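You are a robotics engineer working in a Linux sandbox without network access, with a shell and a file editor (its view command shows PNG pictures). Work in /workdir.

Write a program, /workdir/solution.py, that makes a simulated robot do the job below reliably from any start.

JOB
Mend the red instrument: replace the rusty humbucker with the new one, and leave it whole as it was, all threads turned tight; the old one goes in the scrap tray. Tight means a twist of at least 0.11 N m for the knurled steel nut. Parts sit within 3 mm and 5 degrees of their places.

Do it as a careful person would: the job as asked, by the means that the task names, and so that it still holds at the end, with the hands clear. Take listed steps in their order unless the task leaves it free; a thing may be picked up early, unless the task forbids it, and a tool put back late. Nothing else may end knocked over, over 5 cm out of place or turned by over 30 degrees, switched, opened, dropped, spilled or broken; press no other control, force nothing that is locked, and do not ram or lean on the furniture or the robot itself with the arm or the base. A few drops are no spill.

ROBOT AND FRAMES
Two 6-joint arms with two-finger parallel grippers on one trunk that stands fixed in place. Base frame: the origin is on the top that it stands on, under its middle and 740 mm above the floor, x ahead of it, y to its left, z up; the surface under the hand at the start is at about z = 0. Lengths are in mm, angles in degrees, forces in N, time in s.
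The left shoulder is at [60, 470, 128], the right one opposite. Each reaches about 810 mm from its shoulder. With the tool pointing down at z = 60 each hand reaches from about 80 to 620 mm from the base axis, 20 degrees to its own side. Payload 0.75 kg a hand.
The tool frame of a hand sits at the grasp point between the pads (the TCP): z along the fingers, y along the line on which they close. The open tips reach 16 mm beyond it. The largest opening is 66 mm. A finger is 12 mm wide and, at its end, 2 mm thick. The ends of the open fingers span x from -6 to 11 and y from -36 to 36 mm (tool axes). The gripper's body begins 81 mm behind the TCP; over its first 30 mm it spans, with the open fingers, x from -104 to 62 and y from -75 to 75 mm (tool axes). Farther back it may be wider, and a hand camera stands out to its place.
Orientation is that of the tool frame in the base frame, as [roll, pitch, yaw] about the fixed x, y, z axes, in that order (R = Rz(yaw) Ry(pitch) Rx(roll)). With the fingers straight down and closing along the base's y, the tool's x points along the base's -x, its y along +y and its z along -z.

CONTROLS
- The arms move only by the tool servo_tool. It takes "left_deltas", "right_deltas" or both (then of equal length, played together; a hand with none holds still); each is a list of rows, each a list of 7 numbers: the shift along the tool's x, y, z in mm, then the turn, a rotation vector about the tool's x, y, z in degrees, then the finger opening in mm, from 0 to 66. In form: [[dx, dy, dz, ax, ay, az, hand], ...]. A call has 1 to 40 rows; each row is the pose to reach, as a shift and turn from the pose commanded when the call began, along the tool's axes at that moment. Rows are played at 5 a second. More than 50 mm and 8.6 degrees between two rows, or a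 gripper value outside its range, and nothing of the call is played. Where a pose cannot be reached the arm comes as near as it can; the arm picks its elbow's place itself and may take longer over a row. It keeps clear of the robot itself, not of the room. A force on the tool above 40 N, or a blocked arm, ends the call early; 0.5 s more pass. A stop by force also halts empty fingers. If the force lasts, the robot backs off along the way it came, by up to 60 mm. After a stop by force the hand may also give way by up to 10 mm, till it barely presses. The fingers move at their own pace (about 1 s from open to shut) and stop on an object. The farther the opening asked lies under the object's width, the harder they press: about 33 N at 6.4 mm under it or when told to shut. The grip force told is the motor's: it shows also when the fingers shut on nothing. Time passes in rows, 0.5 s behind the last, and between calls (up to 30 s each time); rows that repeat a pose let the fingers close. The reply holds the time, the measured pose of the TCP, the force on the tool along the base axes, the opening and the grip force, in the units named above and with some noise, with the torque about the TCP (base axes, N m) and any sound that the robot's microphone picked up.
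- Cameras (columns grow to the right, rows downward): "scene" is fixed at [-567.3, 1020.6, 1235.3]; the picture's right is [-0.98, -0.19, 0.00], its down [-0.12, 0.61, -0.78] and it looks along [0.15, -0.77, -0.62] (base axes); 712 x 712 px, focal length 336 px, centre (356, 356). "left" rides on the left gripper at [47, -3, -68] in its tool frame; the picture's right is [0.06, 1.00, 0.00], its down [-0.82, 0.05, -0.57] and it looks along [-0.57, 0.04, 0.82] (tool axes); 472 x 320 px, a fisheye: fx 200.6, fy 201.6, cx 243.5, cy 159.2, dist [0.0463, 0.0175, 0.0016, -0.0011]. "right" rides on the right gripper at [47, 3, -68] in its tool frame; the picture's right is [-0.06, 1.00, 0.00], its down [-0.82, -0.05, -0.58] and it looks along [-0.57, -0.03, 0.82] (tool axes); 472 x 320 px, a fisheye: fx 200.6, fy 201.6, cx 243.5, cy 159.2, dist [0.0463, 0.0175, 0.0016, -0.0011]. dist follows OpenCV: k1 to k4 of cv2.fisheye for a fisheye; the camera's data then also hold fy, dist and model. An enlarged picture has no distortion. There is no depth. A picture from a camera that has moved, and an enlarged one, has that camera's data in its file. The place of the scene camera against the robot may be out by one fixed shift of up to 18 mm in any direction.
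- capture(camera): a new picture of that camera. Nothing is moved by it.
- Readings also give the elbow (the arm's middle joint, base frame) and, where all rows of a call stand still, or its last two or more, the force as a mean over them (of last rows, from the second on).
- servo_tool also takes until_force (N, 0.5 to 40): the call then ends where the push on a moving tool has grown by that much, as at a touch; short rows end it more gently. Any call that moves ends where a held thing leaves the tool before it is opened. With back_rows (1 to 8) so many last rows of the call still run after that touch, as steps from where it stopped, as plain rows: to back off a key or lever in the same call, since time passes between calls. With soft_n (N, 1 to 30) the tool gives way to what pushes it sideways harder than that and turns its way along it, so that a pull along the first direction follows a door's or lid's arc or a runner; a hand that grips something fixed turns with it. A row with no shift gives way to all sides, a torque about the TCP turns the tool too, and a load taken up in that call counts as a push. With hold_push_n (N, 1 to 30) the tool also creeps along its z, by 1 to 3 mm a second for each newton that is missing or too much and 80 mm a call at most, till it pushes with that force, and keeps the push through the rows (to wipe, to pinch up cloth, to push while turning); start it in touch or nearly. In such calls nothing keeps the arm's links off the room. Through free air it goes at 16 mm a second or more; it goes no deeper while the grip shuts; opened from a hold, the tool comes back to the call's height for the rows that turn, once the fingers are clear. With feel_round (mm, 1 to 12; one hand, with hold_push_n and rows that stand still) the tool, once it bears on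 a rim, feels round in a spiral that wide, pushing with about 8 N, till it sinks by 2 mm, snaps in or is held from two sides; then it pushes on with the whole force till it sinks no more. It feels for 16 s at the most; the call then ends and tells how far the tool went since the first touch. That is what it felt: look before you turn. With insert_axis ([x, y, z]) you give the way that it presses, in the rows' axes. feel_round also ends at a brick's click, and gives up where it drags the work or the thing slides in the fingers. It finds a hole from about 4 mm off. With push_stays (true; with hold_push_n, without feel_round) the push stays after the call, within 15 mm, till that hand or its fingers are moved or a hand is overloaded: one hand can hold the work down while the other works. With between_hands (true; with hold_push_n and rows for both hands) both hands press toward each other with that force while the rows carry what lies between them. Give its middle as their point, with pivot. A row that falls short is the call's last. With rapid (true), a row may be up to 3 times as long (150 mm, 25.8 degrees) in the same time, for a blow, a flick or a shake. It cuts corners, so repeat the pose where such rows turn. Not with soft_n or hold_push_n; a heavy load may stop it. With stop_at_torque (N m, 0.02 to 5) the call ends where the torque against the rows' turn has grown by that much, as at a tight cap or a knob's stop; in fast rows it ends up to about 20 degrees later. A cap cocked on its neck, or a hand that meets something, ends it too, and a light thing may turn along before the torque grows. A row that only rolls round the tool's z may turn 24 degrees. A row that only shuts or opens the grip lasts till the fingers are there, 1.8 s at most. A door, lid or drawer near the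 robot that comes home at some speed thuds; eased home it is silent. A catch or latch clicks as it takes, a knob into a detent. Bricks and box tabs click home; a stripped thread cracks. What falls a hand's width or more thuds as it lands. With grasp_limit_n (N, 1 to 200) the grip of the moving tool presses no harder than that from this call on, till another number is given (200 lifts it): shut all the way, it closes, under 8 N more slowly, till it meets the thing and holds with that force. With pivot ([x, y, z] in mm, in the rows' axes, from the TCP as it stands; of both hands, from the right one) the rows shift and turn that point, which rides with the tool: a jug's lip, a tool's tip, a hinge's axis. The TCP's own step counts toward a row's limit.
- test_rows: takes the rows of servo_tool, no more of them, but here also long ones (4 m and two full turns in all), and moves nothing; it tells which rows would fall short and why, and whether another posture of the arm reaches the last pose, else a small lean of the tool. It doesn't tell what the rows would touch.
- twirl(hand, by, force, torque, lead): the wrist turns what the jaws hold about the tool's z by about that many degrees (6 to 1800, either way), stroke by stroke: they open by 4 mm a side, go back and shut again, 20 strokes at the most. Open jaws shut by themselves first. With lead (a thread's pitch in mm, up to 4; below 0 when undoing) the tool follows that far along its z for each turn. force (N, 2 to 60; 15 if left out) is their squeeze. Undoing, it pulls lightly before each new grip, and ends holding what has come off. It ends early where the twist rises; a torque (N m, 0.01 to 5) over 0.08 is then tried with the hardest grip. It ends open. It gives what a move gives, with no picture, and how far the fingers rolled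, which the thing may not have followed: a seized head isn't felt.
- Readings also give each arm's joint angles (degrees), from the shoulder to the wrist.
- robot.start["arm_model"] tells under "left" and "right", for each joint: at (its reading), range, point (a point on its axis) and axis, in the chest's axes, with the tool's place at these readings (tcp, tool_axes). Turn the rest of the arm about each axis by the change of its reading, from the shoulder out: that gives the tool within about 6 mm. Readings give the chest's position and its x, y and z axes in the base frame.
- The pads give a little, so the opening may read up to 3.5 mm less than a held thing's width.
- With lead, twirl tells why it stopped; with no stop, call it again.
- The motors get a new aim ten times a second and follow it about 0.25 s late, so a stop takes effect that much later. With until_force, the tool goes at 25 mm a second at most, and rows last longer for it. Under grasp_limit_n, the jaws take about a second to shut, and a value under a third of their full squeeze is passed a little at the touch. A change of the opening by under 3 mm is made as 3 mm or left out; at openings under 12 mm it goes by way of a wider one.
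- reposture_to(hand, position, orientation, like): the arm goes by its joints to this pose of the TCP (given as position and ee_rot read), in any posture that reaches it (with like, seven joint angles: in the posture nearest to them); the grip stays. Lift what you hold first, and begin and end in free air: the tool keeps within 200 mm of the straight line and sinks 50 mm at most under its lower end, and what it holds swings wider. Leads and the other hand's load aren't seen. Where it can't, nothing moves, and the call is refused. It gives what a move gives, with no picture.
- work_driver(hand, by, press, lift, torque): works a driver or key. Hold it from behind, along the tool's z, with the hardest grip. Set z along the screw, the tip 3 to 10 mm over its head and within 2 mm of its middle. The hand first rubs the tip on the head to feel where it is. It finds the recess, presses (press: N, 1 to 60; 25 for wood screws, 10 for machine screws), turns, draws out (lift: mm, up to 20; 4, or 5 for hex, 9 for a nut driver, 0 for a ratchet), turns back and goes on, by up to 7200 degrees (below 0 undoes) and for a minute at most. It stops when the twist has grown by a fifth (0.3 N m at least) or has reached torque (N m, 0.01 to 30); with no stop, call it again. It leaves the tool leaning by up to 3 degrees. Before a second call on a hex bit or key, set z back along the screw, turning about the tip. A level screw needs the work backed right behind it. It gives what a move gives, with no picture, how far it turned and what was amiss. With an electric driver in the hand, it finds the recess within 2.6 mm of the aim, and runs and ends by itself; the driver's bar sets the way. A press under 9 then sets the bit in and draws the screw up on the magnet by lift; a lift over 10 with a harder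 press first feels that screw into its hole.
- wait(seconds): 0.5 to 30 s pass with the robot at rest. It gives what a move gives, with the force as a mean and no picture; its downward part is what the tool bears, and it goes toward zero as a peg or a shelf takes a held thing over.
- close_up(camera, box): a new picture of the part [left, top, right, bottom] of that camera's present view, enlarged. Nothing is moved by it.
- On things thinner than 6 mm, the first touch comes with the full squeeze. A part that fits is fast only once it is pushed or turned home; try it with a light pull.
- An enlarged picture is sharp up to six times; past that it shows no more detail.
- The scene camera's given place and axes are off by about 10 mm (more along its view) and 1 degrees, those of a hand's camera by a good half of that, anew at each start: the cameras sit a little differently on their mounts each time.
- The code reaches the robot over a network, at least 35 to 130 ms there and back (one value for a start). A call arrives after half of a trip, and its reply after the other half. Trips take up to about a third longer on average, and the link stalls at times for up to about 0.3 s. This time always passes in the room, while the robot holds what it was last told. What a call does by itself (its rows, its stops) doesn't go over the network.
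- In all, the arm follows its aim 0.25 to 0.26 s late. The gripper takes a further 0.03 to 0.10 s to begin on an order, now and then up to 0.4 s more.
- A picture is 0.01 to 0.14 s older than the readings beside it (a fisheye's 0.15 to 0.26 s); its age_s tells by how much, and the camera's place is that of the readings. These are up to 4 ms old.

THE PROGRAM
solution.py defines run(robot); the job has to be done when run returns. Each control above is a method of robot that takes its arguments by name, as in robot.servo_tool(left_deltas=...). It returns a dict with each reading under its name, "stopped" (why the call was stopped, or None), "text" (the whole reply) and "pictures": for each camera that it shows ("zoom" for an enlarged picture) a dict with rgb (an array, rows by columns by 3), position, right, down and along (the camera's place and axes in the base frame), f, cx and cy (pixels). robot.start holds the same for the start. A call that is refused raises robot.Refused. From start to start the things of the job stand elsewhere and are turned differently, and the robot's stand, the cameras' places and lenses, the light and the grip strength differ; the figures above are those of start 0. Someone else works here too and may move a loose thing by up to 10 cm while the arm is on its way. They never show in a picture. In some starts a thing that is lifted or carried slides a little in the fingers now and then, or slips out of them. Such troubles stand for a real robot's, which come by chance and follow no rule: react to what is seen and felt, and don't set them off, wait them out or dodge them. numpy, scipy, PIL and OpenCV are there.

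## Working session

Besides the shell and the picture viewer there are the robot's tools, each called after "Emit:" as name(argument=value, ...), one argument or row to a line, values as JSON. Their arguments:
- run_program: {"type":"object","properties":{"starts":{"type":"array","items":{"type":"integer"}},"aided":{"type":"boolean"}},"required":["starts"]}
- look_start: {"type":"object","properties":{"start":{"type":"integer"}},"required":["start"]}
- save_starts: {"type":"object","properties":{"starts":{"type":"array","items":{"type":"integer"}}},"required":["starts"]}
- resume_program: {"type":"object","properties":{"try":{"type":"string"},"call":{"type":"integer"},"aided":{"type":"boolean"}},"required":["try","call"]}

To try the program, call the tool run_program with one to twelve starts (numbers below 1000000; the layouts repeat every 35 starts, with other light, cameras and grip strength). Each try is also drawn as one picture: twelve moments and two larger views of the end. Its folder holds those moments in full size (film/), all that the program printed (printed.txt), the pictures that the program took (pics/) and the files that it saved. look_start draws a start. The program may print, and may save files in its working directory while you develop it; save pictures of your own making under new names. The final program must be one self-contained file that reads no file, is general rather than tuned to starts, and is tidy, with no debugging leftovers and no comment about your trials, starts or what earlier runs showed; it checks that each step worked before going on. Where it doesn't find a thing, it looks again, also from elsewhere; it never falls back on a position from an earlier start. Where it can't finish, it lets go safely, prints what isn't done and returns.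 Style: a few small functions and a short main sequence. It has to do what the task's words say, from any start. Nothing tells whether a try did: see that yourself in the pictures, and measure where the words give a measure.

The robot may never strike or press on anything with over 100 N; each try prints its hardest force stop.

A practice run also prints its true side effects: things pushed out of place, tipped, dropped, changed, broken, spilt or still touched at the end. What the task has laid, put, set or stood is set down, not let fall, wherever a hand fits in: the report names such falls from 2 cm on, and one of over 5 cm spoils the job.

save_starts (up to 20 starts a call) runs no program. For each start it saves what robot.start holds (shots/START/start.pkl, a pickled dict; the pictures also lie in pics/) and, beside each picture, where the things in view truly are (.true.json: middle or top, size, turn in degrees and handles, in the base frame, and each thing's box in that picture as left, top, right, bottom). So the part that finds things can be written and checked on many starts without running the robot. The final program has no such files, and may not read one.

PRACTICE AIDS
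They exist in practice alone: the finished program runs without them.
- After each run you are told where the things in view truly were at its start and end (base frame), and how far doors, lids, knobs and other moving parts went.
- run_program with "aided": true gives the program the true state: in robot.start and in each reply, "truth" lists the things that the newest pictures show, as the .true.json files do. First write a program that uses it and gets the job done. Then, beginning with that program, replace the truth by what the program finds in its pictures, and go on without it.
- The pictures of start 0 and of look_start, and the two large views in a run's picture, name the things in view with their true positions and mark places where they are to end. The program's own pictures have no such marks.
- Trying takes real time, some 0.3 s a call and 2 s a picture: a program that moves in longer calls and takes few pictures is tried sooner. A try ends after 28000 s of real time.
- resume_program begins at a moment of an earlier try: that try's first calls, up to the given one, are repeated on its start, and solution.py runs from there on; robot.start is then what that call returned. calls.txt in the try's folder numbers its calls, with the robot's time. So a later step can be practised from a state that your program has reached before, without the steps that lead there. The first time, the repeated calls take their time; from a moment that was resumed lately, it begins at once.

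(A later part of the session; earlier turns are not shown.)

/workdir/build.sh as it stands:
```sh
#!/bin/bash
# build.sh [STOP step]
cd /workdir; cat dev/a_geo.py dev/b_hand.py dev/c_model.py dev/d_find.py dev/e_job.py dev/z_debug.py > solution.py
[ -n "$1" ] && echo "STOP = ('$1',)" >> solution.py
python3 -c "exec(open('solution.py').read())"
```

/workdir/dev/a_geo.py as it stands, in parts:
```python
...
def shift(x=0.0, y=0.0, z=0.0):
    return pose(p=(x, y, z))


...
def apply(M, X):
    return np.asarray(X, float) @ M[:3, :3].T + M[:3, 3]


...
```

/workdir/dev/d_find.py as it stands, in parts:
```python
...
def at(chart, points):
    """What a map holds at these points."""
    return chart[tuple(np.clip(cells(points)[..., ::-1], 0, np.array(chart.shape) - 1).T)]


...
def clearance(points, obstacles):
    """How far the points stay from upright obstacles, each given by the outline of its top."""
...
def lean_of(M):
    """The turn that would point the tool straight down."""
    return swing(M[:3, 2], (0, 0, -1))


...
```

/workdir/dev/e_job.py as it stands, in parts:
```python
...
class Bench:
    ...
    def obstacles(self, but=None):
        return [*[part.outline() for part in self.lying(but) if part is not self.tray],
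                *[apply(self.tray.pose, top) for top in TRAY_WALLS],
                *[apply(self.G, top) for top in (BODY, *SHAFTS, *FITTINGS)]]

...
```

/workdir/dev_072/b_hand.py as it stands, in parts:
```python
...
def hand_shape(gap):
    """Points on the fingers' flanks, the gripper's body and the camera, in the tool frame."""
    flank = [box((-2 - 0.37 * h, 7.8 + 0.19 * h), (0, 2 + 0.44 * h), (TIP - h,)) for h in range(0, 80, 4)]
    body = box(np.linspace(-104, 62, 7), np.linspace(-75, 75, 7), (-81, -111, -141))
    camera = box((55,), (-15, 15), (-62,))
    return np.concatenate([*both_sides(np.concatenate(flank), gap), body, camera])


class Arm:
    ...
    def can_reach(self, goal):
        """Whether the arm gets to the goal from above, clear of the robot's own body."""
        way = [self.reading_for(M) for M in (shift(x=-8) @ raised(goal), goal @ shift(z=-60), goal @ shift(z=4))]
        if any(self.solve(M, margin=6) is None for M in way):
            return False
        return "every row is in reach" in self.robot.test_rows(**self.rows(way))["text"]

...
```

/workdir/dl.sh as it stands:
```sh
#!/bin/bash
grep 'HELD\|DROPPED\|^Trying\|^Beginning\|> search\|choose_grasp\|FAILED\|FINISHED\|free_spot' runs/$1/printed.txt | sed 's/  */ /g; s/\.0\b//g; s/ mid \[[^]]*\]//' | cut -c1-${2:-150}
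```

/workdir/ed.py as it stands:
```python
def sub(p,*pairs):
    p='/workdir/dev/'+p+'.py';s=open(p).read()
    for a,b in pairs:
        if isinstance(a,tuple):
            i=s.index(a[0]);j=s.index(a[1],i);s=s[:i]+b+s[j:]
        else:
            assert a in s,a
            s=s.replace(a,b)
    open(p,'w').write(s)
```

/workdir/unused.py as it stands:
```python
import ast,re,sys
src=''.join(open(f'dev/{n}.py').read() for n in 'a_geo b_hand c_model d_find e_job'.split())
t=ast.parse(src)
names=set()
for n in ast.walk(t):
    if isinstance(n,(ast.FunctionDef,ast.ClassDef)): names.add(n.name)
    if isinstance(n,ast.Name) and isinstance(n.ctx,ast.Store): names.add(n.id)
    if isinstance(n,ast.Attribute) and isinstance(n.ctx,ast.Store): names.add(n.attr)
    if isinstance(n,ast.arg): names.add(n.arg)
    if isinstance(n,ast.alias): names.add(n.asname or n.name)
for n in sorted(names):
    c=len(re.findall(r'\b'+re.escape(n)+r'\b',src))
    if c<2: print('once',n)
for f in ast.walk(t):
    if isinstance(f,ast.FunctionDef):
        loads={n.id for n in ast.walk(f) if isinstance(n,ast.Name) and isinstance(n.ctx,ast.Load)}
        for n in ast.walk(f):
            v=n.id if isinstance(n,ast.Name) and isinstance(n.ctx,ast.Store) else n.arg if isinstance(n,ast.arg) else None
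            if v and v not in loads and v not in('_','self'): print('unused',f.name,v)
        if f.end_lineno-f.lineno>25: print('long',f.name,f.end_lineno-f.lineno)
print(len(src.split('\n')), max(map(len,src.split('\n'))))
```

```bash
cd /workdir; cat > e1.py <<'E'
from ed import sub
sub('e_job',("""        points = apply(goal, hand_shape(30))
        crowded = at(self.clutter, points[points[:, 2] < 65]).any() or clearance(points, self.obstacles(part)) < 4
        return not crowded and hand.can_reach(shift(z=-15) @ goal)
""","""        points, need = apply(goal, hand_shape(30)), 4 + norm(lean_of(goal)) / 5    # a leaning hand is less exact
        crowded = at(self.clutter, points[points[:, 2] < 65]).any() or clearance(points, self.obstacles(part)) < need
        return not crowded and hand.can_reach(shift(z=-15) @ goal)
"""))
E
PYTHONPATH=. python3 e1.py; cat tdrop.py; cat drops.sh; cat sm.sh
```

```text
def t_drop(bench, kind, k, n, seed):
    rng = np.random.default_rng(seed)
    part = getattr(bench, kind)[k]; hand = bench.hand_for(part)
    name = {"nuts": "knurled steel nut", "knobs": "dome knob"}[kind]
    def held():
        hand.rise()
        if hand.holds_askew(): raise Blocked('askew')
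        hand.see_held()
        print('HELD at call', CALLS[0], truth(name, hand.pose[:3, 3]))
    for i in range(n):
        carry_out(bench, lambda b: b.handle(b.hand_for(part), part, held))
        place = down((rng.uniform(190, 260), rng.uniform(170, 230), rng.uniform(80, 130)), rng.uniform(-60, 60)) @ spin(y=rng.uniform(-30, 30))
        hand.travel(place)
        try: hand.grip(40)
        except Lost: pass
        part.pose = hand.pose @ hand.held; hand.part = None
        hand.robot.wait(seconds=1); hand.grip(66)
        bench.search(hand, part)
        print('DROPPED at call', CALLS[0])
    carry_out(bench, lambda b: b.handle(b.hand_for(part), part, held))
_steps = steps
def steps():
    return [(s[0], t_drop, *TD[1:]) if s[0] == TD[0] else s for s in _steps()]
#!/bin/bash
# drops.sh P : build with self-made drops in every step (dev only)
cd /workdir; ./build.sh $2
cat >> solution.py <<F
P_ = $1
DROPS = dict(pull0=(P_,15,280,0), pull1=(P_,15,280,0), undo0=(P_,10,280,0), undo1=(P_,10,280,0), undo2=(P_,10,280,0), lift=(P_,10,200,0), scrap=(P_,10,280,0),
             new=(P_,10,380,0), refit=(P_,10,250,0), nut0=(P_,10,330,0), nut1=(P_,10,330,0), nut2=(P_,10,330,0), knob0=(P_,10,330,0), knob1=(P_,10,330,0))
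F
#!/bin/bash
# sm.sh RUNPREFIX : one line per start + troubles
for d in /workdir/runs/$1_start*; do echo "$(basename $d): $(grep -E 'FAILED|FINISHED' $d/printed.txt | head -1 | sed 's/||.*\[/ [/' | cut -c1-260) [$(grep '^==' $d/printed.txt | tail -1)] $(grep '> screw_down' $d/printed.txt | awk '{printf "%s ",$3}') $(grep -c 'heard: snap' $d/printed.txt) snaps $(grep -o 'heard: [a-z ]*' $d/printed.txt | grep -v 'snap\|pop' | tr '\n' ' ')"; awk '/^== /{t=$2} /^Trying|^Beginning|see_held False|^DROPPED/{print "   ",t,$0} /> search/{if(t!="supplies")print "   ",t,$0}' $d/printed.txt | grep -v 'Trying again.*slipped' | sed 's/False.*/False/; s/  */ /g; s/\.0\b//g; s/Trying again: the//; s/ > search [a-z ]*\[/ found [/' | cut -c1-150 | uniq -c | sed 's/^ *1 //'; grep -A25 'CRASH' $d/printed.txt | grep -v '^$' | tail -7; done
```

```bash
cd /workdir; ./build.sh pull1; cat tdrop.py >> solution.py; echo "TD = ('pull0', 'knobs', 0, 4, 7)" >> solution.py
```

```text
(no output)
```

Emit:
run_program(
  starts=[2,14],
  aided=true,
)

```text
start 2: the program ran to its end; ended at 550 s after 787 calls; force stops 0; side effects: dome knob is still touched; picture: runs/082_start2/film.png
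truly, at the start (base frame, mm): new humbucker middle [267.0, -391.0, 14.0], turned -76.0 degrees; scratch plate middle [349.0, 17.0, 58.0], turned -90.0 degrees; knurled steel nut middle [277.0, 65.0, 56.0], turned -90.0 degrees; knurled steel nut middle [270.0, 15.0, 56.0], turned -90.0 degrees; knurled steel nut middle [266.0, -33.0, 56.0], turned -90.0 degrees; dome knob middle [277.0, 65.0, 71.0], turned -90.0 degrees; dome knob middle [270.0, 15.0, 71.0], turned -90.0 degrees; rusty humbucker middle [366.0, -13.0, 50.0], turned -90.0 degrees; scrap tray top [433.0, -359.0, 4.0], turned -101.0 degrees; bass neck middle [415.0, 566.0, 13.0], turned -90.0 degrees; scrap tray middle [433.0, -359.0, 15.0], turned -101.0 degrees; bass tuner middle [204.0, 440.0, 28.0], turned -88.0 degrees; bass tuner middle [201.0, 555.0, 28.0], turned -94.0 degrees; bass tuner middle [202.0, 325.0, 28.0], turned -92.0 degrees; leaflet middle [630.0, -209.0, 133.0], turned -90.0 degrees; folded teal t-shirt middle [324.0, -648.0, 31.0], turned -89.0 degrees
truly, at the end (base frame, mm): new humbucker middle [267.0, -391.0, 14.0], turned -76.0 degrees; scratch plate middle [349.0, 17.0, 58.0], turned -90.0 degrees; knurled steel nut middle [277.0, 65.0, 56.0], turned -90.0 degrees; knurled steel nut middle [270.0, 15.0, 56.0], turned -90.0 degrees; knurled steel nut middle [266.0, -33.0, 56.0], turned -90.0 degrees; dome knob middle [216.0, 144.0, 124.0], turned 89.0 degrees; dome knob middle [270.0, 15.0, 71.0], turned -90.0 degrees; rusty humbucker middle [366.0, -13.0, 50.0], turned -90.0 degrees; scrap tray top [433.0, -359.0, 4.0], turned -101.0 degrees; bass tuner middle [202.0, 325.0, 28.0], turned -92.0 degrees; scrap tray middle [433.0, -359.0, 15.0], turned -101.0 degrees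; bass tuner middle [204.0, 440.0, 28.0], turned -88.0 degrees; leaflet middle [630.0, -209.0, 133.0], turned -90.0 degrees; folded teal t-shirt middle [324.0, -648.0, 31.0], turned -89.0 degrees; folded teal t-shirt middle [327.0, -644.0, 10.0], turned -91.0 degrees; bass tuner middle [201.0, 555.0, 28.0], turned -94.0 degrees

start 14: the program ran to its end; ended at 433 s after 556 calls; force stops 0; side effects: dome knob is still touched; picture: runs/082_start14/film.png
truly, at the start (base frame, mm): new humbucker middle [197.0, -245.0, 14.0], turned -88.0 degrees; scratch plate middle [349.0, 17.0, 58.0], turned -90.0 degrees; knurled steel nut middle [277.0, 65.0, 56.0], turned -90.0 degrees; knurled steel nut middle [270.0, 15.0, 56.0], turned -90.0 degrees; knurled steel nut middle [266.0, -33.0, 56.0], turned -90.0 degrees; dome knob middle [277.0, 65.0, 71.0], turned -90.0 degrees; dome knob middle [270.0, 15.0, 71.0], turned -90.0 degrees; rusty humbucker middle [366.0, -13.0, 50.0], turned -90.0 degrees; scrap tray top [368.0, -344.0, 4.0], turned -68.0 degrees; scrap tray middle [368.0, -344.0, 15.0], turned -68.0 degrees; leaflet middle [628.0, -214.0, 133.0], turned -92.0 degrees; bass tuner middle [202.0, 325.0, 28.0], turned -92.0 degrees; folded teal t-shirt middle [324.0, -648.0, 31.0], turned -89.0 degrees; folded teal t-shirt middle [327.0, -644.0, 10.0], turned -91.0 degrees
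truly, at the end (base frame, mm): new humbucker middle [197.0, -245.0, 14.0], turned -88.0 degrees; scratch plate middle [349.0, 17.0, 58.0], turned -90.0 degrees; knurled steel nut middle [277.0, 65.0, 56.0], turned -90.0 degrees; knurled steel nut middle [270.0, 15.0, 56.0], turned -90.0 degrees; knurled steel nut middle [266.0, -33.0, 56.0], turned -90.0 degrees; dome knob middle [141.0, 221.0, 116.0], turned 165.0 degrees; dome knob middle [270.0, 15.0, 71.0], turned -90.0 degrees; rusty humbucker middle [366.0, -13.0, 50.0], turned -90.0 degrees; scrap tray top [368.0, -344.0, 4.0], turned -68.0 degrees; bass tuner middle [202.0, 325.0, 28.0], turned -92.0 degrees; scrap tray middle [368.0, -344.0, 15.0], turned -68.0 degrees; bass tuner middle [204.0, 440.0, 28.0], turned -88.0 degrees; leaflet middle [628.0, -214.0, 133.0], turned -92.0 degrees; bass tuner middle [201.0, 555.0, 28.0], turned -94.0 degrees; folded teal t-shirt middle [324.0, -648.0, 31.0], turned -89.0 degrees; folded teal t-shirt middle [327.0, -644.0, 10.0], turned -91.0 degrees
```

```bash
cd /workdir; for s in 2 14; do echo "-- $s"; ./dl.sh 082_start$s 130 | tail -n +3 | grep -v choose_grasp; done
```

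```text
-- 2
HELD at call 79 [([276, 66, 120], -90, 1, [111, 129])]
 > search knob [292.9 217.5 12.6 -14.5 86.9] true [([283, 210, 10], -106, 89, [-3, 23])]
DROPPED at call 100
 > free_spot [245. 186. 3.5 0.6 20. ]
Trying again: the knob is not where it was
 > search knob [ 238. 193.9 12. -265.9 88.2] true [([236, 177, 10], -180, 89, [-3, 23])]
 > free_spot [160.5 59. 3.5 -99.4 20. ]
HELD at call 350 [([159, 61, 121], 96, 1, [112, 130])]
 > search knob [ 235.9 200.8 12.7 -144.3 177.8] true [([233, 190, 9], -163, 180, [0, 18])]
DROPPED at call 361
 > free_spot [180. 238. 17.7 -99.4 180. ]
 > free_spot [230.4 154.5 13.5 -49.4 105. ]
 > free_spot [182.8 85. 5.9 -99.4 35. ]
HELD at call 673 [([180, 88, 123], 175, 1, [114, 132])]
 > search knob [209.3 191. 6.1 -6.8 0.7] true [([209, 180, 9], 176, 0, [0, 18])]
DROPPED at call 684
HELD at call 697 [([210, 180, 121], 176, 0, [112, 130])]
 > search knob [154.7 239.5 20.5 0.2 88.2] true [([164, 238, 10], 93, 89, [-3, 23])]
DROPPED at call 718
 > free_spot [234. 150.3 3.5 -49.4 20. ]
HELD at call 787 [([216, 144, 124], 89, 1, [115, 133])]
FINISHED
-- 14
HELD at call 147 [([275, 65, 123], -90, 0, [114, 132])]
 > search knob [140.8 211.6 7.4 12.5 86.9] true [([144, 199, 10], 102, 90, [-4, 25])]
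DROPPED at call 194
 > free_spot [ 196.6 113. 3.5 -100.7 20. ]
 > free_spot [244. 168. 0. -0.7 0. ]
HELD at call 310 [([244, 175, 127], 53, 0, [118, 136])]
 > search knob [243. 169.7 12.4 58.3 91.3] true [([250, 186, 10], 149, 90, [-4, 25])]
DROPPED at call 321
 > free_spot [ 176.9 59. 5.9 -100.7 35. ]
Trying again: the left hand fell short of its goal
 > free_spot [ 176.8 59. 5.9 -100.5 35. ]
Trying again: the knob slipped out of the fingers
 > search knob [ 262.4 176.7 2.8 -192.2 3.2] true [([265, 185, 9], 96, 0, [0, 18])]
HELD at call 507 [([267, 185, 129], 95, 0, [120, 138])]
 > search knob [211.8 193.1 -0.3 -4.2 2. ] true [([214, 195, 9], 171, 0, [0, 18])]
DROPPED at call 518
HELD at call 531 [([214, 195, 124], 170, 0, [115, 134])]
 > search knob [140.3 221.8 5.6 3. 1. ] true [([142, 225, 9], 165, 0, [0, 18])]
DROPPED at call 543
HELD at call 556 [([141, 221, 116], 165, 1, [107, 125])]
FINISHED
```

```bash
cd /workdir; ./build.sh; python3 unused.py; cp -r dev dev_083
```

```text
long fit 27
unused any_tone b
unused fingers_model eye
unused plate_model view
unused body_model eye
unused body_model view
unused posts_model eye
unused posts_model view
unused new_model view
unused rusty_model view
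unused nut_model view
unused knob_model view
unused tray_model view
long scrap_rusty 26
1730 120
```

Emit:
run_program(
  starts=[178,179,180,181,182,183,184,185,186,187,188,189],
)

```text
start 178: the program ran to its end; ended at 1493 s after 1196 calls; force stops 0; side effects: none; picture: runs/083_start178/film.png
truly, at the start (base frame, mm): new humbucker middle [237.0, -276.0, 14.0], turned 84.0 degrees; scratch plate middle [349.0, 17.0, 58.0], turned -90.0 degrees; knurled steel nut middle [277.0, 65.0, 56.0], turned -90.0 degrees; knurled steel nut middle [270.0, 15.0, 56.0], turned -90.0 degrees; knurled steel nut middle [266.0, -33.0, 56.0], turned -90.0 degrees; dome knob middle [277.0, 65.0, 71.0], turned -90.0 degrees; dome knob middle [270.0, 15.0, 71.0], turned -90.0 degrees; rusty humbucker middle [366.0, -13.0, 50.0], turned -90.0 degrees; scrap tray top [376.0, -360.0, 4.0], turned -89.0 degrees; scrap tray middle [376.0, -360.0, 15.0], turned -89.0 degrees; leaflet middle [620.0, -173.0, 133.0], turned -87.0 degrees; bass tuner middle [202.0, 325.0, 28.0], turned -92.0 degrees; folded teal t-shirt middle [324.0, -648.0, 31.0], turned -89.0 degrees; folded teal t-shirt middle [327.0, -644.0, 10.0], turned -91.0 degrees
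truly, at the end (base frame, mm): new humbucker middle [367.0, -13.0, 50.0], turned 90.0 degrees; scratch plate middle [349.0, 16.0, 58.0], turned -90.0 degrees; knurled steel nut middle [277.0, 65.0, 56.0], turned -103.0 degrees; knurled steel nut middle [270.0, 15.0, 56.0], turned -104.0 degrees; knurled steel nut middle [266.0, -33.0, 56.0], turned -106.0 degrees; dome knob middle [277.0, 65.0, 71.0], turned -31.0 degrees; dome knob middle [270.0, 15.0, 71.0], turned -62.0 degrees; rusty humbucker middle [363.0, -361.0, 18.0], turned 179.0 degrees; scrap tray top [376.0, -360.0, 4.0], turned -89.0 degrees; scrap tray middle [376.0, -360.0, 15.0], turned -89.0 degrees; bass tuner middle [202.0, 325.0, 28.0], turned -92.0 degrees; bass tuner middle [204.0, 440.0, 28.0], turned -88.0 degrees; leaflet middle [620.0, -173.0, 133.0], turned -87.0 degrees; bass neck middle [415.0, 566.0, 13.0], turned -90.0 degrees; bass tuner middle [201.0, 555.0, 28.0], turned -94.0 degrees; folded teal t-shirt middle [324.0, -648.0, 31.0], turned -89.0 degrees

start 179: the program ran to its end; ended at 1404 s after 1135 calls; force stops 0; side effects: none; picture: runs/083_start179/film.png
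truly, at the start (base frame, mm): new humbucker middle [174.0, -270.0, 14.0], turned -154.0 degrees; scratch plate middle [349.0, 17.0, 58.0], turned -90.0 degrees; knurled steel nut middle [277.0, 65.0, 56.0], turned -90.0 degrees; knurled steel nut middle [270.0, 15.0, 56.0], turned -90.0 degrees; knurled steel nut middle [266.0, -33.0, 56.0], turned -90.0 degrees; dome knob middle [277.0, 65.0, 71.0], turned -90.0 degrees; dome knob middle [270.0, 15.0, 71.0], turned -90.0 degrees; rusty humbucker middle [366.0, -13.0, 50.0], turned -90.0 degrees; scrap tray top [332.0, -386.0, 4.0], turned -172.0 degrees; leaflet middle [617.0, -40.0, 133.0], turned -93.0 degrees; scrap tray middle [332.0, -386.0, 15.0], turned -172.0 degrees; bass tuner middle [202.0, 325.0, 28.0], turned -92.0 degrees
truly, at the end (base frame, mm): new humbucker middle [367.0, -13.0, 50.0], turned -90.0 degrees; scratch plate middle [350.0, 16.0, 58.0], turned -90.0 degrees; knurled steel nut middle [277.0, 65.0, 56.0], turned -114.0 degrees; knurled steel nut middle [270.0, 15.0, 56.0], turned -100.0 degrees; knurled steel nut middle [266.0, -33.0, 56.0], turned -95.0 degrees; dome knob middle [277.0, 65.0, 71.0], turned -96.0 degrees; dome knob middle [270.0, 15.0, 71.0], turned -90.0 degrees; rusty humbucker middle [319.0, -388.0, 18.0], turned -173.0 degrees; scrap tray top [332.0, -386.0, 4.0], turned -172.0 degrees; scrap tray middle [332.0, -386.0, 15.0], turned -172.0 degrees; bass tuner middle [202.0, 325.0, 28.0], turned -92.0 degrees; bass tuner middle [204.0, 440.0, 28.0], turned -88.0 degrees; bass neck middle [415.0, 566.0, 13.0], turned -90.0 degrees; bass tuner middle [201.0, 555.0, 28.0], turned -94.0 degrees; leaflet middle [617.0, -40.0, 133.0], turned -93.0 degrees; folded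 teal t-shirt middle [324.0, -648.0, 31.0], turned -89.0 degrees

start 180: the program ran to its end; ended at 1532 s after 1207 calls; force stops 0; side effects: none; picture: runs/083_start180/film.png
truly, at the start (base frame, mm): new humbucker middle [272.0, -349.0, 14.0], turned -124.0 degrees; scratch plate middle [349.0, 17.0, 58.0], turned -90.0 degrees; knurled steel nut middle [277.0, 65.0, 56.0], turned -90.0 degrees; knurled steel nut middle [270.0, 15.0, 56.0], turned -90.0 degrees; knurled steel nut middle [266.0, -33.0, 56.0], turned -90.0 degrees; dome knob middle [277.0, 65.0, 71.0], turned -90.0 degrees; dome knob middle [270.0, 15.0, 71.0], turned -90.0 degrees; rusty humbucker middle [366.0, -13.0, 50.0], turned -90.0 degrees; scrap tray top [410.0, -416.0, 4.0], turned -94.0 degrees; bass neck middle [415.0, 566.0, 13.0], turned -90.0 degrees; scrap tray middle [410.0, -416.0, 15.0], turned -94.0 degrees; bass tuner middle [204.0, 440.0, 28.0], turned -88.0 degrees; bass tuner middle [201.0, 555.0, 28.0], turned -94.0 degrees; bass tuner middle [202.0, 325.0, 28.0], turned -92.0 degrees; leaflet middle [610.0, -143.0, 133.0], turned -93.0 degrees; bass tuner middle [204.0, 670.0, 28.0], turned -87.0 degrees
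truly, at the end (base frame, mm): new humbucker middle [367.0, -13.0, 50.0], turned -90.0 degrees; scratch plate middle [350.0, 16.0, 58.0], turned -90.0 degrees; knurled steel nut middle [277.0, 65.0, 56.0], turned -87.0 degrees; knurled steel nut middle [270.0, 15.0, 56.0], turned 28.0 degrees; knurled steel nut middle [266.0, -33.0, 56.0], turned -93.0 degrees; dome knob middle [277.0, 65.0, 71.0], turned -91.0 degrees; dome knob middle [270.0, 15.0, 71.0], turned -90.0 degrees; rusty humbucker middle [405.0, -412.0, 18.0], turned 177.0 degrees; bass tuner middle [202.0, 325.0, 28.0], turned -92.0 degrees; scrap tray middle [410.0, -416.0, 15.0], turned -94.0 degrees; bass tuner middle [204.0, 440.0, 28.0], turned -88.0 degrees; leaflet middle [610.0, -143.0, 133.0], turned -93.0 degrees; bass neck middle [415.0, 566.0, 13.0], turned -90.0 degrees; bass tuner middle [201.0, 555.0, 28.0], turned -94.0 degrees; folded teal t-shirt middle [324.0, -648.0, 31.0], turned -89.0 degrees; folded teal t-shirt middle [327.0, -644.0, 10.0], turned -91.0 degrees

start 181: the program ran to its end; ended at 1473 s after 1184 calls; force stops 0; side effects: none; picture: runs/083_start181/film.png
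truly, at the start (base frame, mm): new humbucker middle [273.0, -289.0, 14.0], turned 98.0 degrees; scratch plate middle [349.0, 17.0, 58.0], turned -90.0 degrees; knurled steel nut middle [277.0, 65.0, 56.0], turned -90.0 degrees; knurled steel nut middle [270.0, 15.0, 56.0], turned -90.0 degrees; knurled steel nut middle [266.0, -33.0, 56.0], turned -90.0 degrees; dome knob middle [277.0, 65.0, 71.0], turned -90.0 degrees; dome knob middle [270.0, 15.0, 71.0], turned -90.0 degrees; rusty humbucker middle [366.0, -13.0, 50.0], turned -90.0 degrees; scrap tray top [364.0, -426.0, 4.0], turned -88.0 degrees; bass tuner middle [204.0, 440.0, 28.0], turned -88.0 degrees; bass neck middle [415.0, 566.0, 13.0], turned -90.0 degrees; bass tuner middle [201.0, 555.0, 28.0], turned -94.0 degrees; bass tuner middle [202.0, 325.0, 28.0], turned -92.0 degrees; scrap tray middle [364.0, -426.0, 15.0], turned -88.0 degrees; bass tuner middle [204.0, 670.0, 28.0], turned -87.0 degrees; leaflet middle [617.0, -191.0, 133.0], turned -93.0 degrees
truly, at the end (base frame, mm): new humbucker middle [366.0, -13.0, 50.0], turned 90.0 degrees; scratch plate middle [350.0, 16.0, 58.0], turned -90.0 degrees; knurled steel nut middle [277.0, 65.0, 56.0], turned -92.0 degrees; knurled steel nut middle [270.0, 15.0, 56.0], turned -119.0 degrees; knurled steel nut middle [266.0, -33.0, 56.0], turned -74.0 degrees; dome knob middle [277.0, 65.0, 71.0], turned -93.0 degrees; dome knob middle [270.0, 15.0, 71.0], turned -91.0 degrees; rusty humbucker middle [357.0, -423.0, 18.0], turned -178.0 degrees; scrap tray top [364.0, -426.0, 4.0], turned -88.0 degrees; bass tuner middle [202.0, 325.0, 28.0], turned -92.0 degrees; scrap tray middle [364.0, -426.0, 15.0], turned -88.0 degrees; bass tuner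 middle [204.0, 440.0, 28.0], turned -88.0 degrees; leaflet middle [617.0, -191.0, 133.0], turned -93.0 degrees; bass neck middle [415.0, 566.0, 13.0], turned -90.0 degrees; bass tuner middle [201.0, 555.0, 28.0], turned -94.0 degrees; folded teal t-shirt middle [324.0, -648.0, 31.0], turned -89.0 degrees

start 182: the program ran to its end; ended at 1528 s after 1176 calls; force stops 0; side effects: none; picture: runs/083_start182/film.png
truly, at the start (base frame, mm): new humbucker middle [124.0, -293.0, 14.0], turned 105.0 degrees; scratch plate middle [349.0, 17.0, 58.0], turned -90.0 degrees; knurled steel nut middle [277.0, 65.0, 56.0], turned -90.0 degrees; knurled steel nut middle [270.0, 15.0, 56.0], turned -90.0 degrees; knurled steel nut middle [266.0, -33.0, 56.0], turned -90.0 degrees; dome knob middle [277.0, 65.0, 71.0], turned -90.0 degrees; dome knob middle [270.0, 15.0, 71.0], turned -90.0 degrees; rusty humbucker middle [366.0, -13.0, 50.0], turned -90.0 degrees; scrap tray top [527.0, -414.0, 4.0], turned -91.0 degrees; bass tuner middle [204.0, 440.0, 28.0], turned -88.0 degrees; bass neck middle [415.0, 566.0, 13.0], turned -90.0 degrees; bass tuner middle [201.0, 555.0, 28.0], turned -94.0 degrees; bass tuner middle [202.0, 325.0, 28.0], turned -92.0 degrees; bass tuner middle [204.0, 670.0, 28.0], turned -87.0 degrees; scrap tray middle [527.0, -414.0, 15.0], turned -91.0 degrees; leaflet middle [610.0, -68.0, 133.0], turned -90.0 degrees
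truly, at the end (base frame, mm): new humbucker middle [366.0, -13.0, 50.0], turned 90.0 degrees; scratch plate middle [349.0, 16.0, 58.0], turned -90.0 degrees; knurled steel nut middle [277.0, 65.0, 56.0], turned -111.0 degrees; knurled steel nut middle [270.0, 15.0, 56.0], turned -152.0 degrees; knurled steel nut middle [266.0, -33.0, 56.0], turned -153.0 degrees; dome knob middle [277.0, 65.0, 71.0], turned -62.0 degrees; dome knob middle [270.0, 15.0, 71.0], turned -105.0 degrees; rusty humbucker middle [511.0, -415.0, 18.0], turned 178.0 degrees; scrap tray top [527.0, -414.0, 4.0], turned -91.0 degrees; bass tuner middle [202.0, 325.0, 28.0], turned -92.0 degrees; bass tuner middle [204.0, 440.0, 28.0], turned -88.0 degrees; scrap tray middle [527.0, -414.0, 15.0], turned -91.0 degrees; bass neck middle [415.0, 566.0, 13.0], turned -90.0 degrees; bass tuner middle [201.0, 555.0, 28.0], turned -94.0 degrees; leaflet middle [610.0, -68.0, 133.0], turned -90.0 degrees; folded teal t-shirt middle [324.0, -648.0, 31.0], turned -89.0 degrees

start 183: the program ran to its end; ended at 1489 s after 1250 calls; force stops 0; side effects: none; picture: runs/083_start183/film.png
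truly, at the start (base frame, mm): new humbucker middle [77.0, -312.0, 14.0], turned -51.0 degrees; scratch plate middle [349.0, 17.0, 58.0], turned -90.0 degrees; knurled steel nut middle [277.0, 65.0, 56.0], turned -90.0 degrees; knurled steel nut middle [270.0, 15.0, 56.0], turned -90.0 degrees; knurled steel nut middle [266.0, -33.0, 56.0], turned -90.0 degrees; dome knob middle [277.0, 65.0, 71.0], turned -90.0 degrees; dome knob middle [270.0, 15.0, 71.0], turned -90.0 degrees; rusty humbucker middle [366.0, -13.0, 50.0], turned -90.0 degrees; scrap tray top [362.0, -382.0, 4.0], turned -111.0 degrees; scrap tray middle [362.0, -382.0, 15.0], turned -111.0 degrees; bass neck middle [415.0, 566.0, 13.0], turned -90.0 degrees; bass tuner middle [204.0, 440.0, 28.0], turned -88.0 degrees; bass tuner middle [201.0, 555.0, 28.0], turned -94.0 degrees; bass tuner middle [202.0, 325.0, 28.0], turned -92.0 degrees; folded teal t-shirt middle [324.0, -648.0, 31.0], turned -89.0 degrees; folded teal t-shirt middle [327.0, -644.0, 10.0], turned -91.0 degrees
truly, at the end (base frame, mm): new humbucker middle [366.0, -13.0, 50.0], turned -90.0 degrees; scratch plate middle [349.0, 16.0, 58.0], turned -91.0 degrees; knurled steel nut middle [277.0, 65.0, 56.0], turned 22.0 degrees; knurled steel nut middle [270.0, 15.0, 56.0], turned -97.0 degrees; knurled steel nut middle [266.0, -33.0, 56.0], turned -65.0 degrees; dome knob middle [277.0, 65.0, 71.0], turned -91.0 degrees; dome knob middle [270.0, 15.0, 71.0], turned -98.0 degrees; rusty humbucker middle [347.0, -383.0, 18.0], turned 157.0 degrees; scrap tray top [362.0, -382.0, 4.0], turned -111.0 degrees; bass tuner middle [202.0, 325.0, 28.0], turned -92.0 degrees; scrap tray middle [362.0, -382.0, 15.0], turned -111.0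 degrees; bass tuner middle [204.0, 440.0, 28.0], turned -88.0 degrees; bass neck middle [415.0, 566.0, 13.0], turned -90.0 degrees; leaflet middle [622.0, -113.0, 133.0], turned -89.0 degrees; bass tuner middle [201.0, 555.0, 28.0], turned -94.0 degrees; folded teal t-shirt middle [324.0, -648.0, 31.0], turned -89.0 degrees

start 184: the program ran to its end; ended at 1486 s after 1134 calls; force stops 0; side effects: none; picture: runs/083_start184/film.png
truly, at the start (base frame, mm): new humbucker middle [193.0, -332.0, 14.0], turned -2.0 degrees; scratch plate middle [349.0, 17.0, 58.0], turned -90.0 degrees; knurled steel nut middle [277.0, 65.0, 56.0], turned -90.0 degrees; knurled steel nut middle [270.0, 15.0, 56.0], turned -90.0 degrees; knurled steel nut middle [266.0, -33.0, 56.0], turned -90.0 degrees; dome knob middle [277.0, 65.0, 71.0], turned -90.0 degrees; dome knob middle [270.0, 15.0, 71.0], turned -90.0 degrees; rusty humbucker middle [366.0, -13.0, 50.0], turned -90.0 degrees; scrap tray top [357.0, -387.0, 4.0], turned -83.0 degrees; bass neck middle [415.0, 566.0, 13.0], turned -90.0 degrees; scrap tray middle [357.0, -387.0, 15.0], turned -83.0 degrees; bass tuner middle [204.0, 440.0, 28.0], turned -88.0 degrees; bass tuner middle [201.0, 555.0, 28.0], turned -94.0 degrees; bass tuner middle [202.0, 325.0, 28.0], turned -92.0 degrees; folded teal t-shirt middle [324.0, -648.0, 31.0], turned -89.0 degrees; folded teal t-shirt middle [327.0, -644.0, 10.0], turned -91.0 degrees
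truly, at the end (base frame, mm): new humbucker middle [367.0, -13.0, 50.0], turned -90.0 degrees; scratch plate middle [350.0, 16.0, 58.0], turned -90.0 degrees; knurled steel nut middle [277.0, 65.0, 56.0], turned -117.0 degrees; knurled steel nut middle [270.0, 15.0, 56.0], turned -98.0 degrees; knurled steel nut middle [266.0, -33.0, 56.0], turned -94.0 degrees; dome knob middle [277.0, 65.0, 71.0], turned -94.0 degrees; dome knob middle [270.0, 15.0, 71.0], turned -90.0 degrees; rusty humbucker middle [348.0, -390.0, 18.0], turned -173.0 degrees; scrap tray top [357.0, -387.0, 4.0], turned -83.0 degrees; scrap tray middle [357.0, -387.0, 15.0], turned -83.0 degrees; bass tuner middle [202.0, 325.0, 28.0], turned -92.0 degrees; bass tuner middle [204.0, 440.0, 28.0], turned -88.0 degrees; leaflet middle [610.0, -165.0, 133.0], turned -95.0 degrees; bass neck middle [415.0, 566.0, 13.0], turned -90.0 degrees; bass tuner middle [201.0, 555.0, 28.0], turned -94.0 degrees; folded teal t-shirt middle [324.0, -648.0, 31.0], turned -89.0 degrees

start 185: the program ran to its end; ended at 1560 s after 1267 calls; force stops 0; side effects: none; picture: runs/083_start185/film.png
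truly, at the start (base frame, mm): new humbucker middle [190.0, -351.0, 14.0], turned -70.0 degrees; scratch plate middle [349.0, 17.0, 58.0], turned -90.0 degrees; knurled steel nut middle [277.0, 65.0, 56.0], turned -90.0 degrees; knurled steel nut middle [270.0, 15.0, 56.0], turned -90.0 degrees; knurled steel nut middle [266.0, -33.0, 56.0], turned -90.0 degrees; dome knob middle [277.0, 65.0, 71.0], turned -90.0 degrees; dome knob middle [270.0, 15.0, 71.0], turned -90.0 degrees; rusty humbucker middle [366.0, -13.0, 50.0], turned -90.0 degrees; scrap tray top [377.0, -356.0, 4.0], turned -100.0 degrees; bass neck middle [415.0, 566.0, 13.0], turned -90.0 degrees; scrap tray middle [377.0, -356.0, 15.0], turned -100.0 degrees; bass tuner middle [204.0, 440.0, 28.0], turned -88.0 degrees; bass tuner middle [201.0, 555.0, 28.0], turned -94.0 degrees; bass tuner middle [202.0, 325.0, 28.0], turned -92.0 degrees; leaflet middle [608.0, -133.0, 133.0], turned -89.0 degrees; bass tuner middle [204.0, 670.0, 28.0], turned -87.0 degrees
truly, at the end (base frame, mm): new humbucker middle [365.0, -13.0, 50.0], turned -90.0 degrees; scratch plate middle [350.0, 16.0, 58.0], turned -90.0 degrees; knurled steel nut middle [277.0, 65.0, 56.0], turned -29.0 degrees; knurled steel nut middle [270.0, 15.0, 56.0], turned -66.0 degrees; knurled steel nut middle [266.0, -33.0, 56.0], turned -58.0 degrees; dome knob middle [277.0, 65.0, 71.0], turned -86.0 degrees; dome knob middle [270.0, 15.0, 71.0], turned -28.0 degrees; rusty humbucker middle [367.0, -352.0, 18.0], turned 170.0 degrees; scrap tray top [377.0, -356.0, 4.0], turned -100.0 degrees; scrap tray middle [377.0, -356.0, 15.0], turned -100.0 degrees; bass tuner middle [202.0, 325.0, 28.0], turned -92.0 degrees; bass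 tuner middle [204.0, 440.0, 28.0], turned -88.0 degrees; leaflet middle [608.0, -133.0, 133.0], turned -89.0 degrees; bass neck middle [415.0, 566.0, 13.0], turned -90.0 degrees; bass tuner middle [201.0, 555.0, 28.0], turned -94.0 degrees; folded teal t-shirt middle [324.0, -648.0, 31.0], turned -89.0 degrees

start 186: the program ran to its end; ended at 12539 s after 7518 calls; force stops 0; side effects: scratch plate is still touched; picture: runs/083_start186/film.png
truly, at the start (base frame, mm): new humbucker middle [215.0, -429.0, 14.0], turned 29.0 degrees; scratch plate middle [349.0, 17.0, 58.0], turned -90.0 degrees; knurled steel nut middle [277.0, 65.0, 56.0], turned -90.0 degrees; knurled steel nut middle [270.0, 15.0, 56.0], turned -90.0 degrees; knurled steel nut middle [266.0, -33.0, 56.0], turned -90.0 degrees; dome knob middle [277.0, 65.0, 71.0], turned -90.0 degrees; dome knob middle [270.0, 15.0, 71.0], turned -90.0 degrees; rusty humbucker middle [366.0, -13.0, 50.0], turned -90.0 degrees; scrap tray top [499.0, -393.0, 4.0], turned -92.0 degrees; bass tuner middle [204.0, 440.0, 28.0], turned -88.0 degrees; bass neck middle [415.0, 566.0, 13.0], turned -90.0 degrees; bass tuner middle [201.0, 555.0, 28.0], turned -94.0 degrees; bass tuner middle [202.0, 325.0, 28.0], turned -92.0 degrees; bass tuner middle [204.0, 670.0, 28.0], turned -87.0 degrees; scrap tray middle [499.0, -393.0, 15.0], turned -92.0 degrees
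truly, at the end (base frame, mm): new humbucker middle [366.0, -13.0, 50.0], turned 89.0 degrees; scratch plate middle [339.0, -2.0, 78.0], turned -91.0 degrees; knurled steel nut middle [291.0, 166.0, 4.0], turned -69.0 degrees; knurled steel nut middle [215.0, 134.0, 4.0], turned -75.0 degrees; knurled steel nut middle [193.0, 235.0, 4.0], turned -64.0 degrees; dome knob middle [244.0, 176.0, 9.0], turned -90.0 degrees; dome knob middle [195.0, 183.0, 9.0], turned -92.0 degrees; rusty humbucker middle [497.0, -390.0, 18.0], turned 179.0 degrees; scrap tray top [499.0, -393.0, 4.0], turned -92.0 degrees; leaflet middle [603.0, -25.0, 133.0], turned -89.0 degrees; scrap tray middle [499.0, -393.0, 15.0], turned -92.0 degrees; bass tuner middle [202.0, 325.0, 28.0], turned -92.0 degrees

start 187: the program ran to its end; ended at 1447 s after 1147 calls; force stops 0; side effects: none; picture: runs/083_start187/film.png
truly, at the start (base frame, mm): new humbucker middle [214.0, -367.0, 14.0], turned -77.0 degrees; scratch plate middle [349.0, 17.0, 58.0], turned -90.0 degrees; knurled steel nut middle [277.0, 65.0, 56.0], turned -90.0 degrees; knurled steel nut middle [270.0, 15.0, 56.0], turned -90.0 degrees; knurled steel nut middle [266.0, -33.0, 56.0], turned -90.0 degrees; dome knob middle [277.0, 65.0, 71.0], turned -90.0 degrees; dome knob middle [270.0, 15.0, 71.0], turned -90.0 degrees; rusty humbucker middle [366.0, -13.0, 50.0], turned -90.0 degrees; scrap tray top [378.0, -353.0, 4.0], turned -67.0 degrees; bass neck middle [415.0, 566.0, 13.0], turned -90.0 degrees; scrap tray middle [378.0, -353.0, 15.0], turned -67.0 degrees; bass tuner middle [204.0, 440.0, 28.0], turned -88.0 degrees; bass tuner middle [201.0, 555.0, 28.0], turned -94.0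 degrees; bass tuner middle [202.0, 325.0, 28.0], turned -92.0 degrees; leaflet middle [618.0, -163.0, 133.0], turned -86.0 degrees; bass tuner middle [204.0, 670.0, 28.0], turned -87.0 degrees
truly, at the end (base frame, mm): new humbucker middle [367.0, -12.0, 50.0], turned -90.0 degrees; scratch plate middle [349.0, 17.0, 58.0], turned -90.0 degrees; knurled steel nut middle [277.0, 65.0, 56.0], turned -91.0 degrees; knurled steel nut middle [270.0, 15.0, 56.0], turned 89.0 degrees; knurled steel nut middle [266.0, -33.0, 56.0], turned -88.0 degrees; dome knob middle [277.0, 65.0, 71.0], turned -148.0 degrees; dome knob middle [270.0, 15.0, 71.0], turned -92.0 degrees; rusty humbucker middle [373.0, -351.0, 18.0], turned -156.0 degrees; scrap tray top [378.0, -353.0, 4.0], turned -67.0 degrees; scrap tray middle [378.0, -353.0, 15.0], turned -67.0 degrees; bass tuner middle [202.0, 325.0, 28.0], turned -92.0 degrees; bass tuner middle [204.0, 440.0, 28.0], turned -88.0 degrees; leaflet middle [618.0, -163.0, 133.0], turned -86.0 degrees; bass neck middle [415.0, 566.0, 13.0], turned -90.0 degrees; bass tuner middle [201.0, 555.0, 28.0], turned -94.0 degrees; folded teal t-shirt middle [324.0, -648.0, 31.0], turned -89.0 degrees

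start 188: the program ran to its end; ended at 1660 s after 1333 calls; force stops 0; side effects: none; picture: runs/083_start188/film.png
truly, at the start (base frame, mm): new humbucker middle [294.0, -349.0, 14.0], turned 15.0 degrees; scratch plate middle [349.0, 17.0, 58.0], turned -90.0 degrees; knurled steel nut middle [277.0, 65.0, 56.0], turned -90.0 degrees; knurled steel nut middle [270.0, 15.0, 56.0], turned -90.0 degrees; knurled steel nut middle [266.0, -33.0, 56.0], turned -90.0 degrees; dome knob middle [277.0, 65.0, 71.0], turned -90.0 degrees; dome knob middle [270.0, 15.0, 71.0], turned -90.0 degrees; rusty humbucker middle [366.0, -13.0, 50.0], turned -90.0 degrees; scrap tray top [431.0, -416.0, 4.0], turned -88.0 degrees; scrap tray middle [431.0, -416.0, 15.0], turned -88.0 degrees; leaflet middle [597.0, -64.0, 133.0], turned -87.0 degrees; bass tuner middle [202.0, 325.0, 28.0], turned -92.0 degrees
truly, at the end (base frame, mm): new humbucker middle [367.0, -12.0, 50.0], turned 90.0 degrees; scratch plate middle [349.0, 16.0, 58.0], turned -90.0 degrees; knurled steel nut middle [277.0, 65.0, 56.0], turned -7.0 degrees; knurled steel nut middle [270.0, 15.0, 56.0], turned -82.0 degrees; knurled steel nut middle [266.0, -33.0, 56.0], turned -138.0 degrees; dome knob middle [277.0, 65.0, 71.0], turned -58.0 degrees; dome knob middle [270.0, 15.0, 71.0], turned -88.0 degrees; rusty humbucker middle [422.0, -415.0, 18.0], turned -178.0 degrees; scrap tray top [432.0, -416.0, 4.0], turned -88.0 degrees; bass tuner middle [202.0, 325.0, 28.0], turned -92.0 degrees; scrap tray middle [432.0, -416.0, 15.0], turned -88.0 degrees; bass tuner middle [204.0, 440.0, 28.0], turned -88.0 degrees; bass neck middle [415.0, 566.0, 13.0], turned -90.0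 degrees; bass tuner middle [201.0, 555.0, 28.0], turned -94.0 degrees; leaflet middle [597.0, -64.0, 133.0], turned -87.0 degrees; folded teal t-shirt middle [324.0, -648.0, 31.0], turned -89.0 degrees

start 189: the program ran to its end; ended at 1602 s after 1251 calls; force stops 0; side effects: none; picture: runs/083_start189/film.png
truly, at the start (base frame, mm): new humbucker middle [197.0, -245.0, 14.0], turned -88.0 degrees; scratch plate middle [349.0, 17.0, 58.0], turned -90.0 degrees; knurled steel nut middle [277.0, 65.0, 56.0], turned -90.0 degrees; knurled steel nut middle [270.0, 15.0, 56.0], turned -90.0 degrees; knurled steel nut middle [266.0, -33.0, 56.0], turned -90.0 degrees; dome knob middle [277.0, 65.0, 71.0], turned -90.0 degrees; dome knob middle [270.0, 15.0, 71.0], turned -90.0 degrees; rusty humbucker middle [366.0, -13.0, 50.0], turned -90.0 degrees; scrap tray top [368.0, -344.0, 4.0], turned -68.0 degrees; scrap tray middle [368.0, -344.0, 15.0], turned -68.0 degrees; leaflet middle [628.0, -214.0, 133.0], turned -92.0 degrees; bass tuner middle [202.0, 325.0, 28.0], turned -92.0 degrees; folded teal t-shirt middle [324.0, -648.0, 31.0], turned -89.0 degrees; folded teal t-shirt middle [327.0, -644.0, 10.0], turned -91.0 degrees
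truly, at the end (base frame, mm): new humbucker middle [366.0, -13.0, 50.0], turned -90.0 degrees; scratch plate middle [350.0, 16.0, 58.0], turned -90.0 degrees; knurled steel nut middle [277.0, 65.0, 56.0], turned -92.0 degrees; knurled steel nut middle [270.0, 15.0, 56.0], turned -74.0 degrees; knurled steel nut middle [266.0, -33.0, 56.0], turned -95.0 degrees; dome knob middle [277.0, 65.0, 71.0], turned -97.0 degrees; dome knob middle [270.0, 15.0, 71.0], turned -90.0 degrees; rusty humbucker middle [356.0, -350.0, 18.0], turned -158.0 degrees; scrap tray top [368.0, -344.0, 4.0], turned -68.0 degrees; scrap tray middle [368.0, -344.0, 15.0], turned -68.0 degrees; bass tuner middle [202.0, 325.0, 28.0], turned -92.0 degrees; bass tuner middle [204.0, 440.0, 28.0], turned -88.0 degrees; leaflet middle [628.0, -214.0, 133.0], turned -92.0 degrees; bass neck middle [415.0, 566.0, 13.0], turned -90.0 degrees; bass tuner middle [201.0, 555.0, 28.0], turned -94.0 degrees; folded teal t-shirt middle [324.0, -648.0, 31.0], turned -89.0 degrees
```

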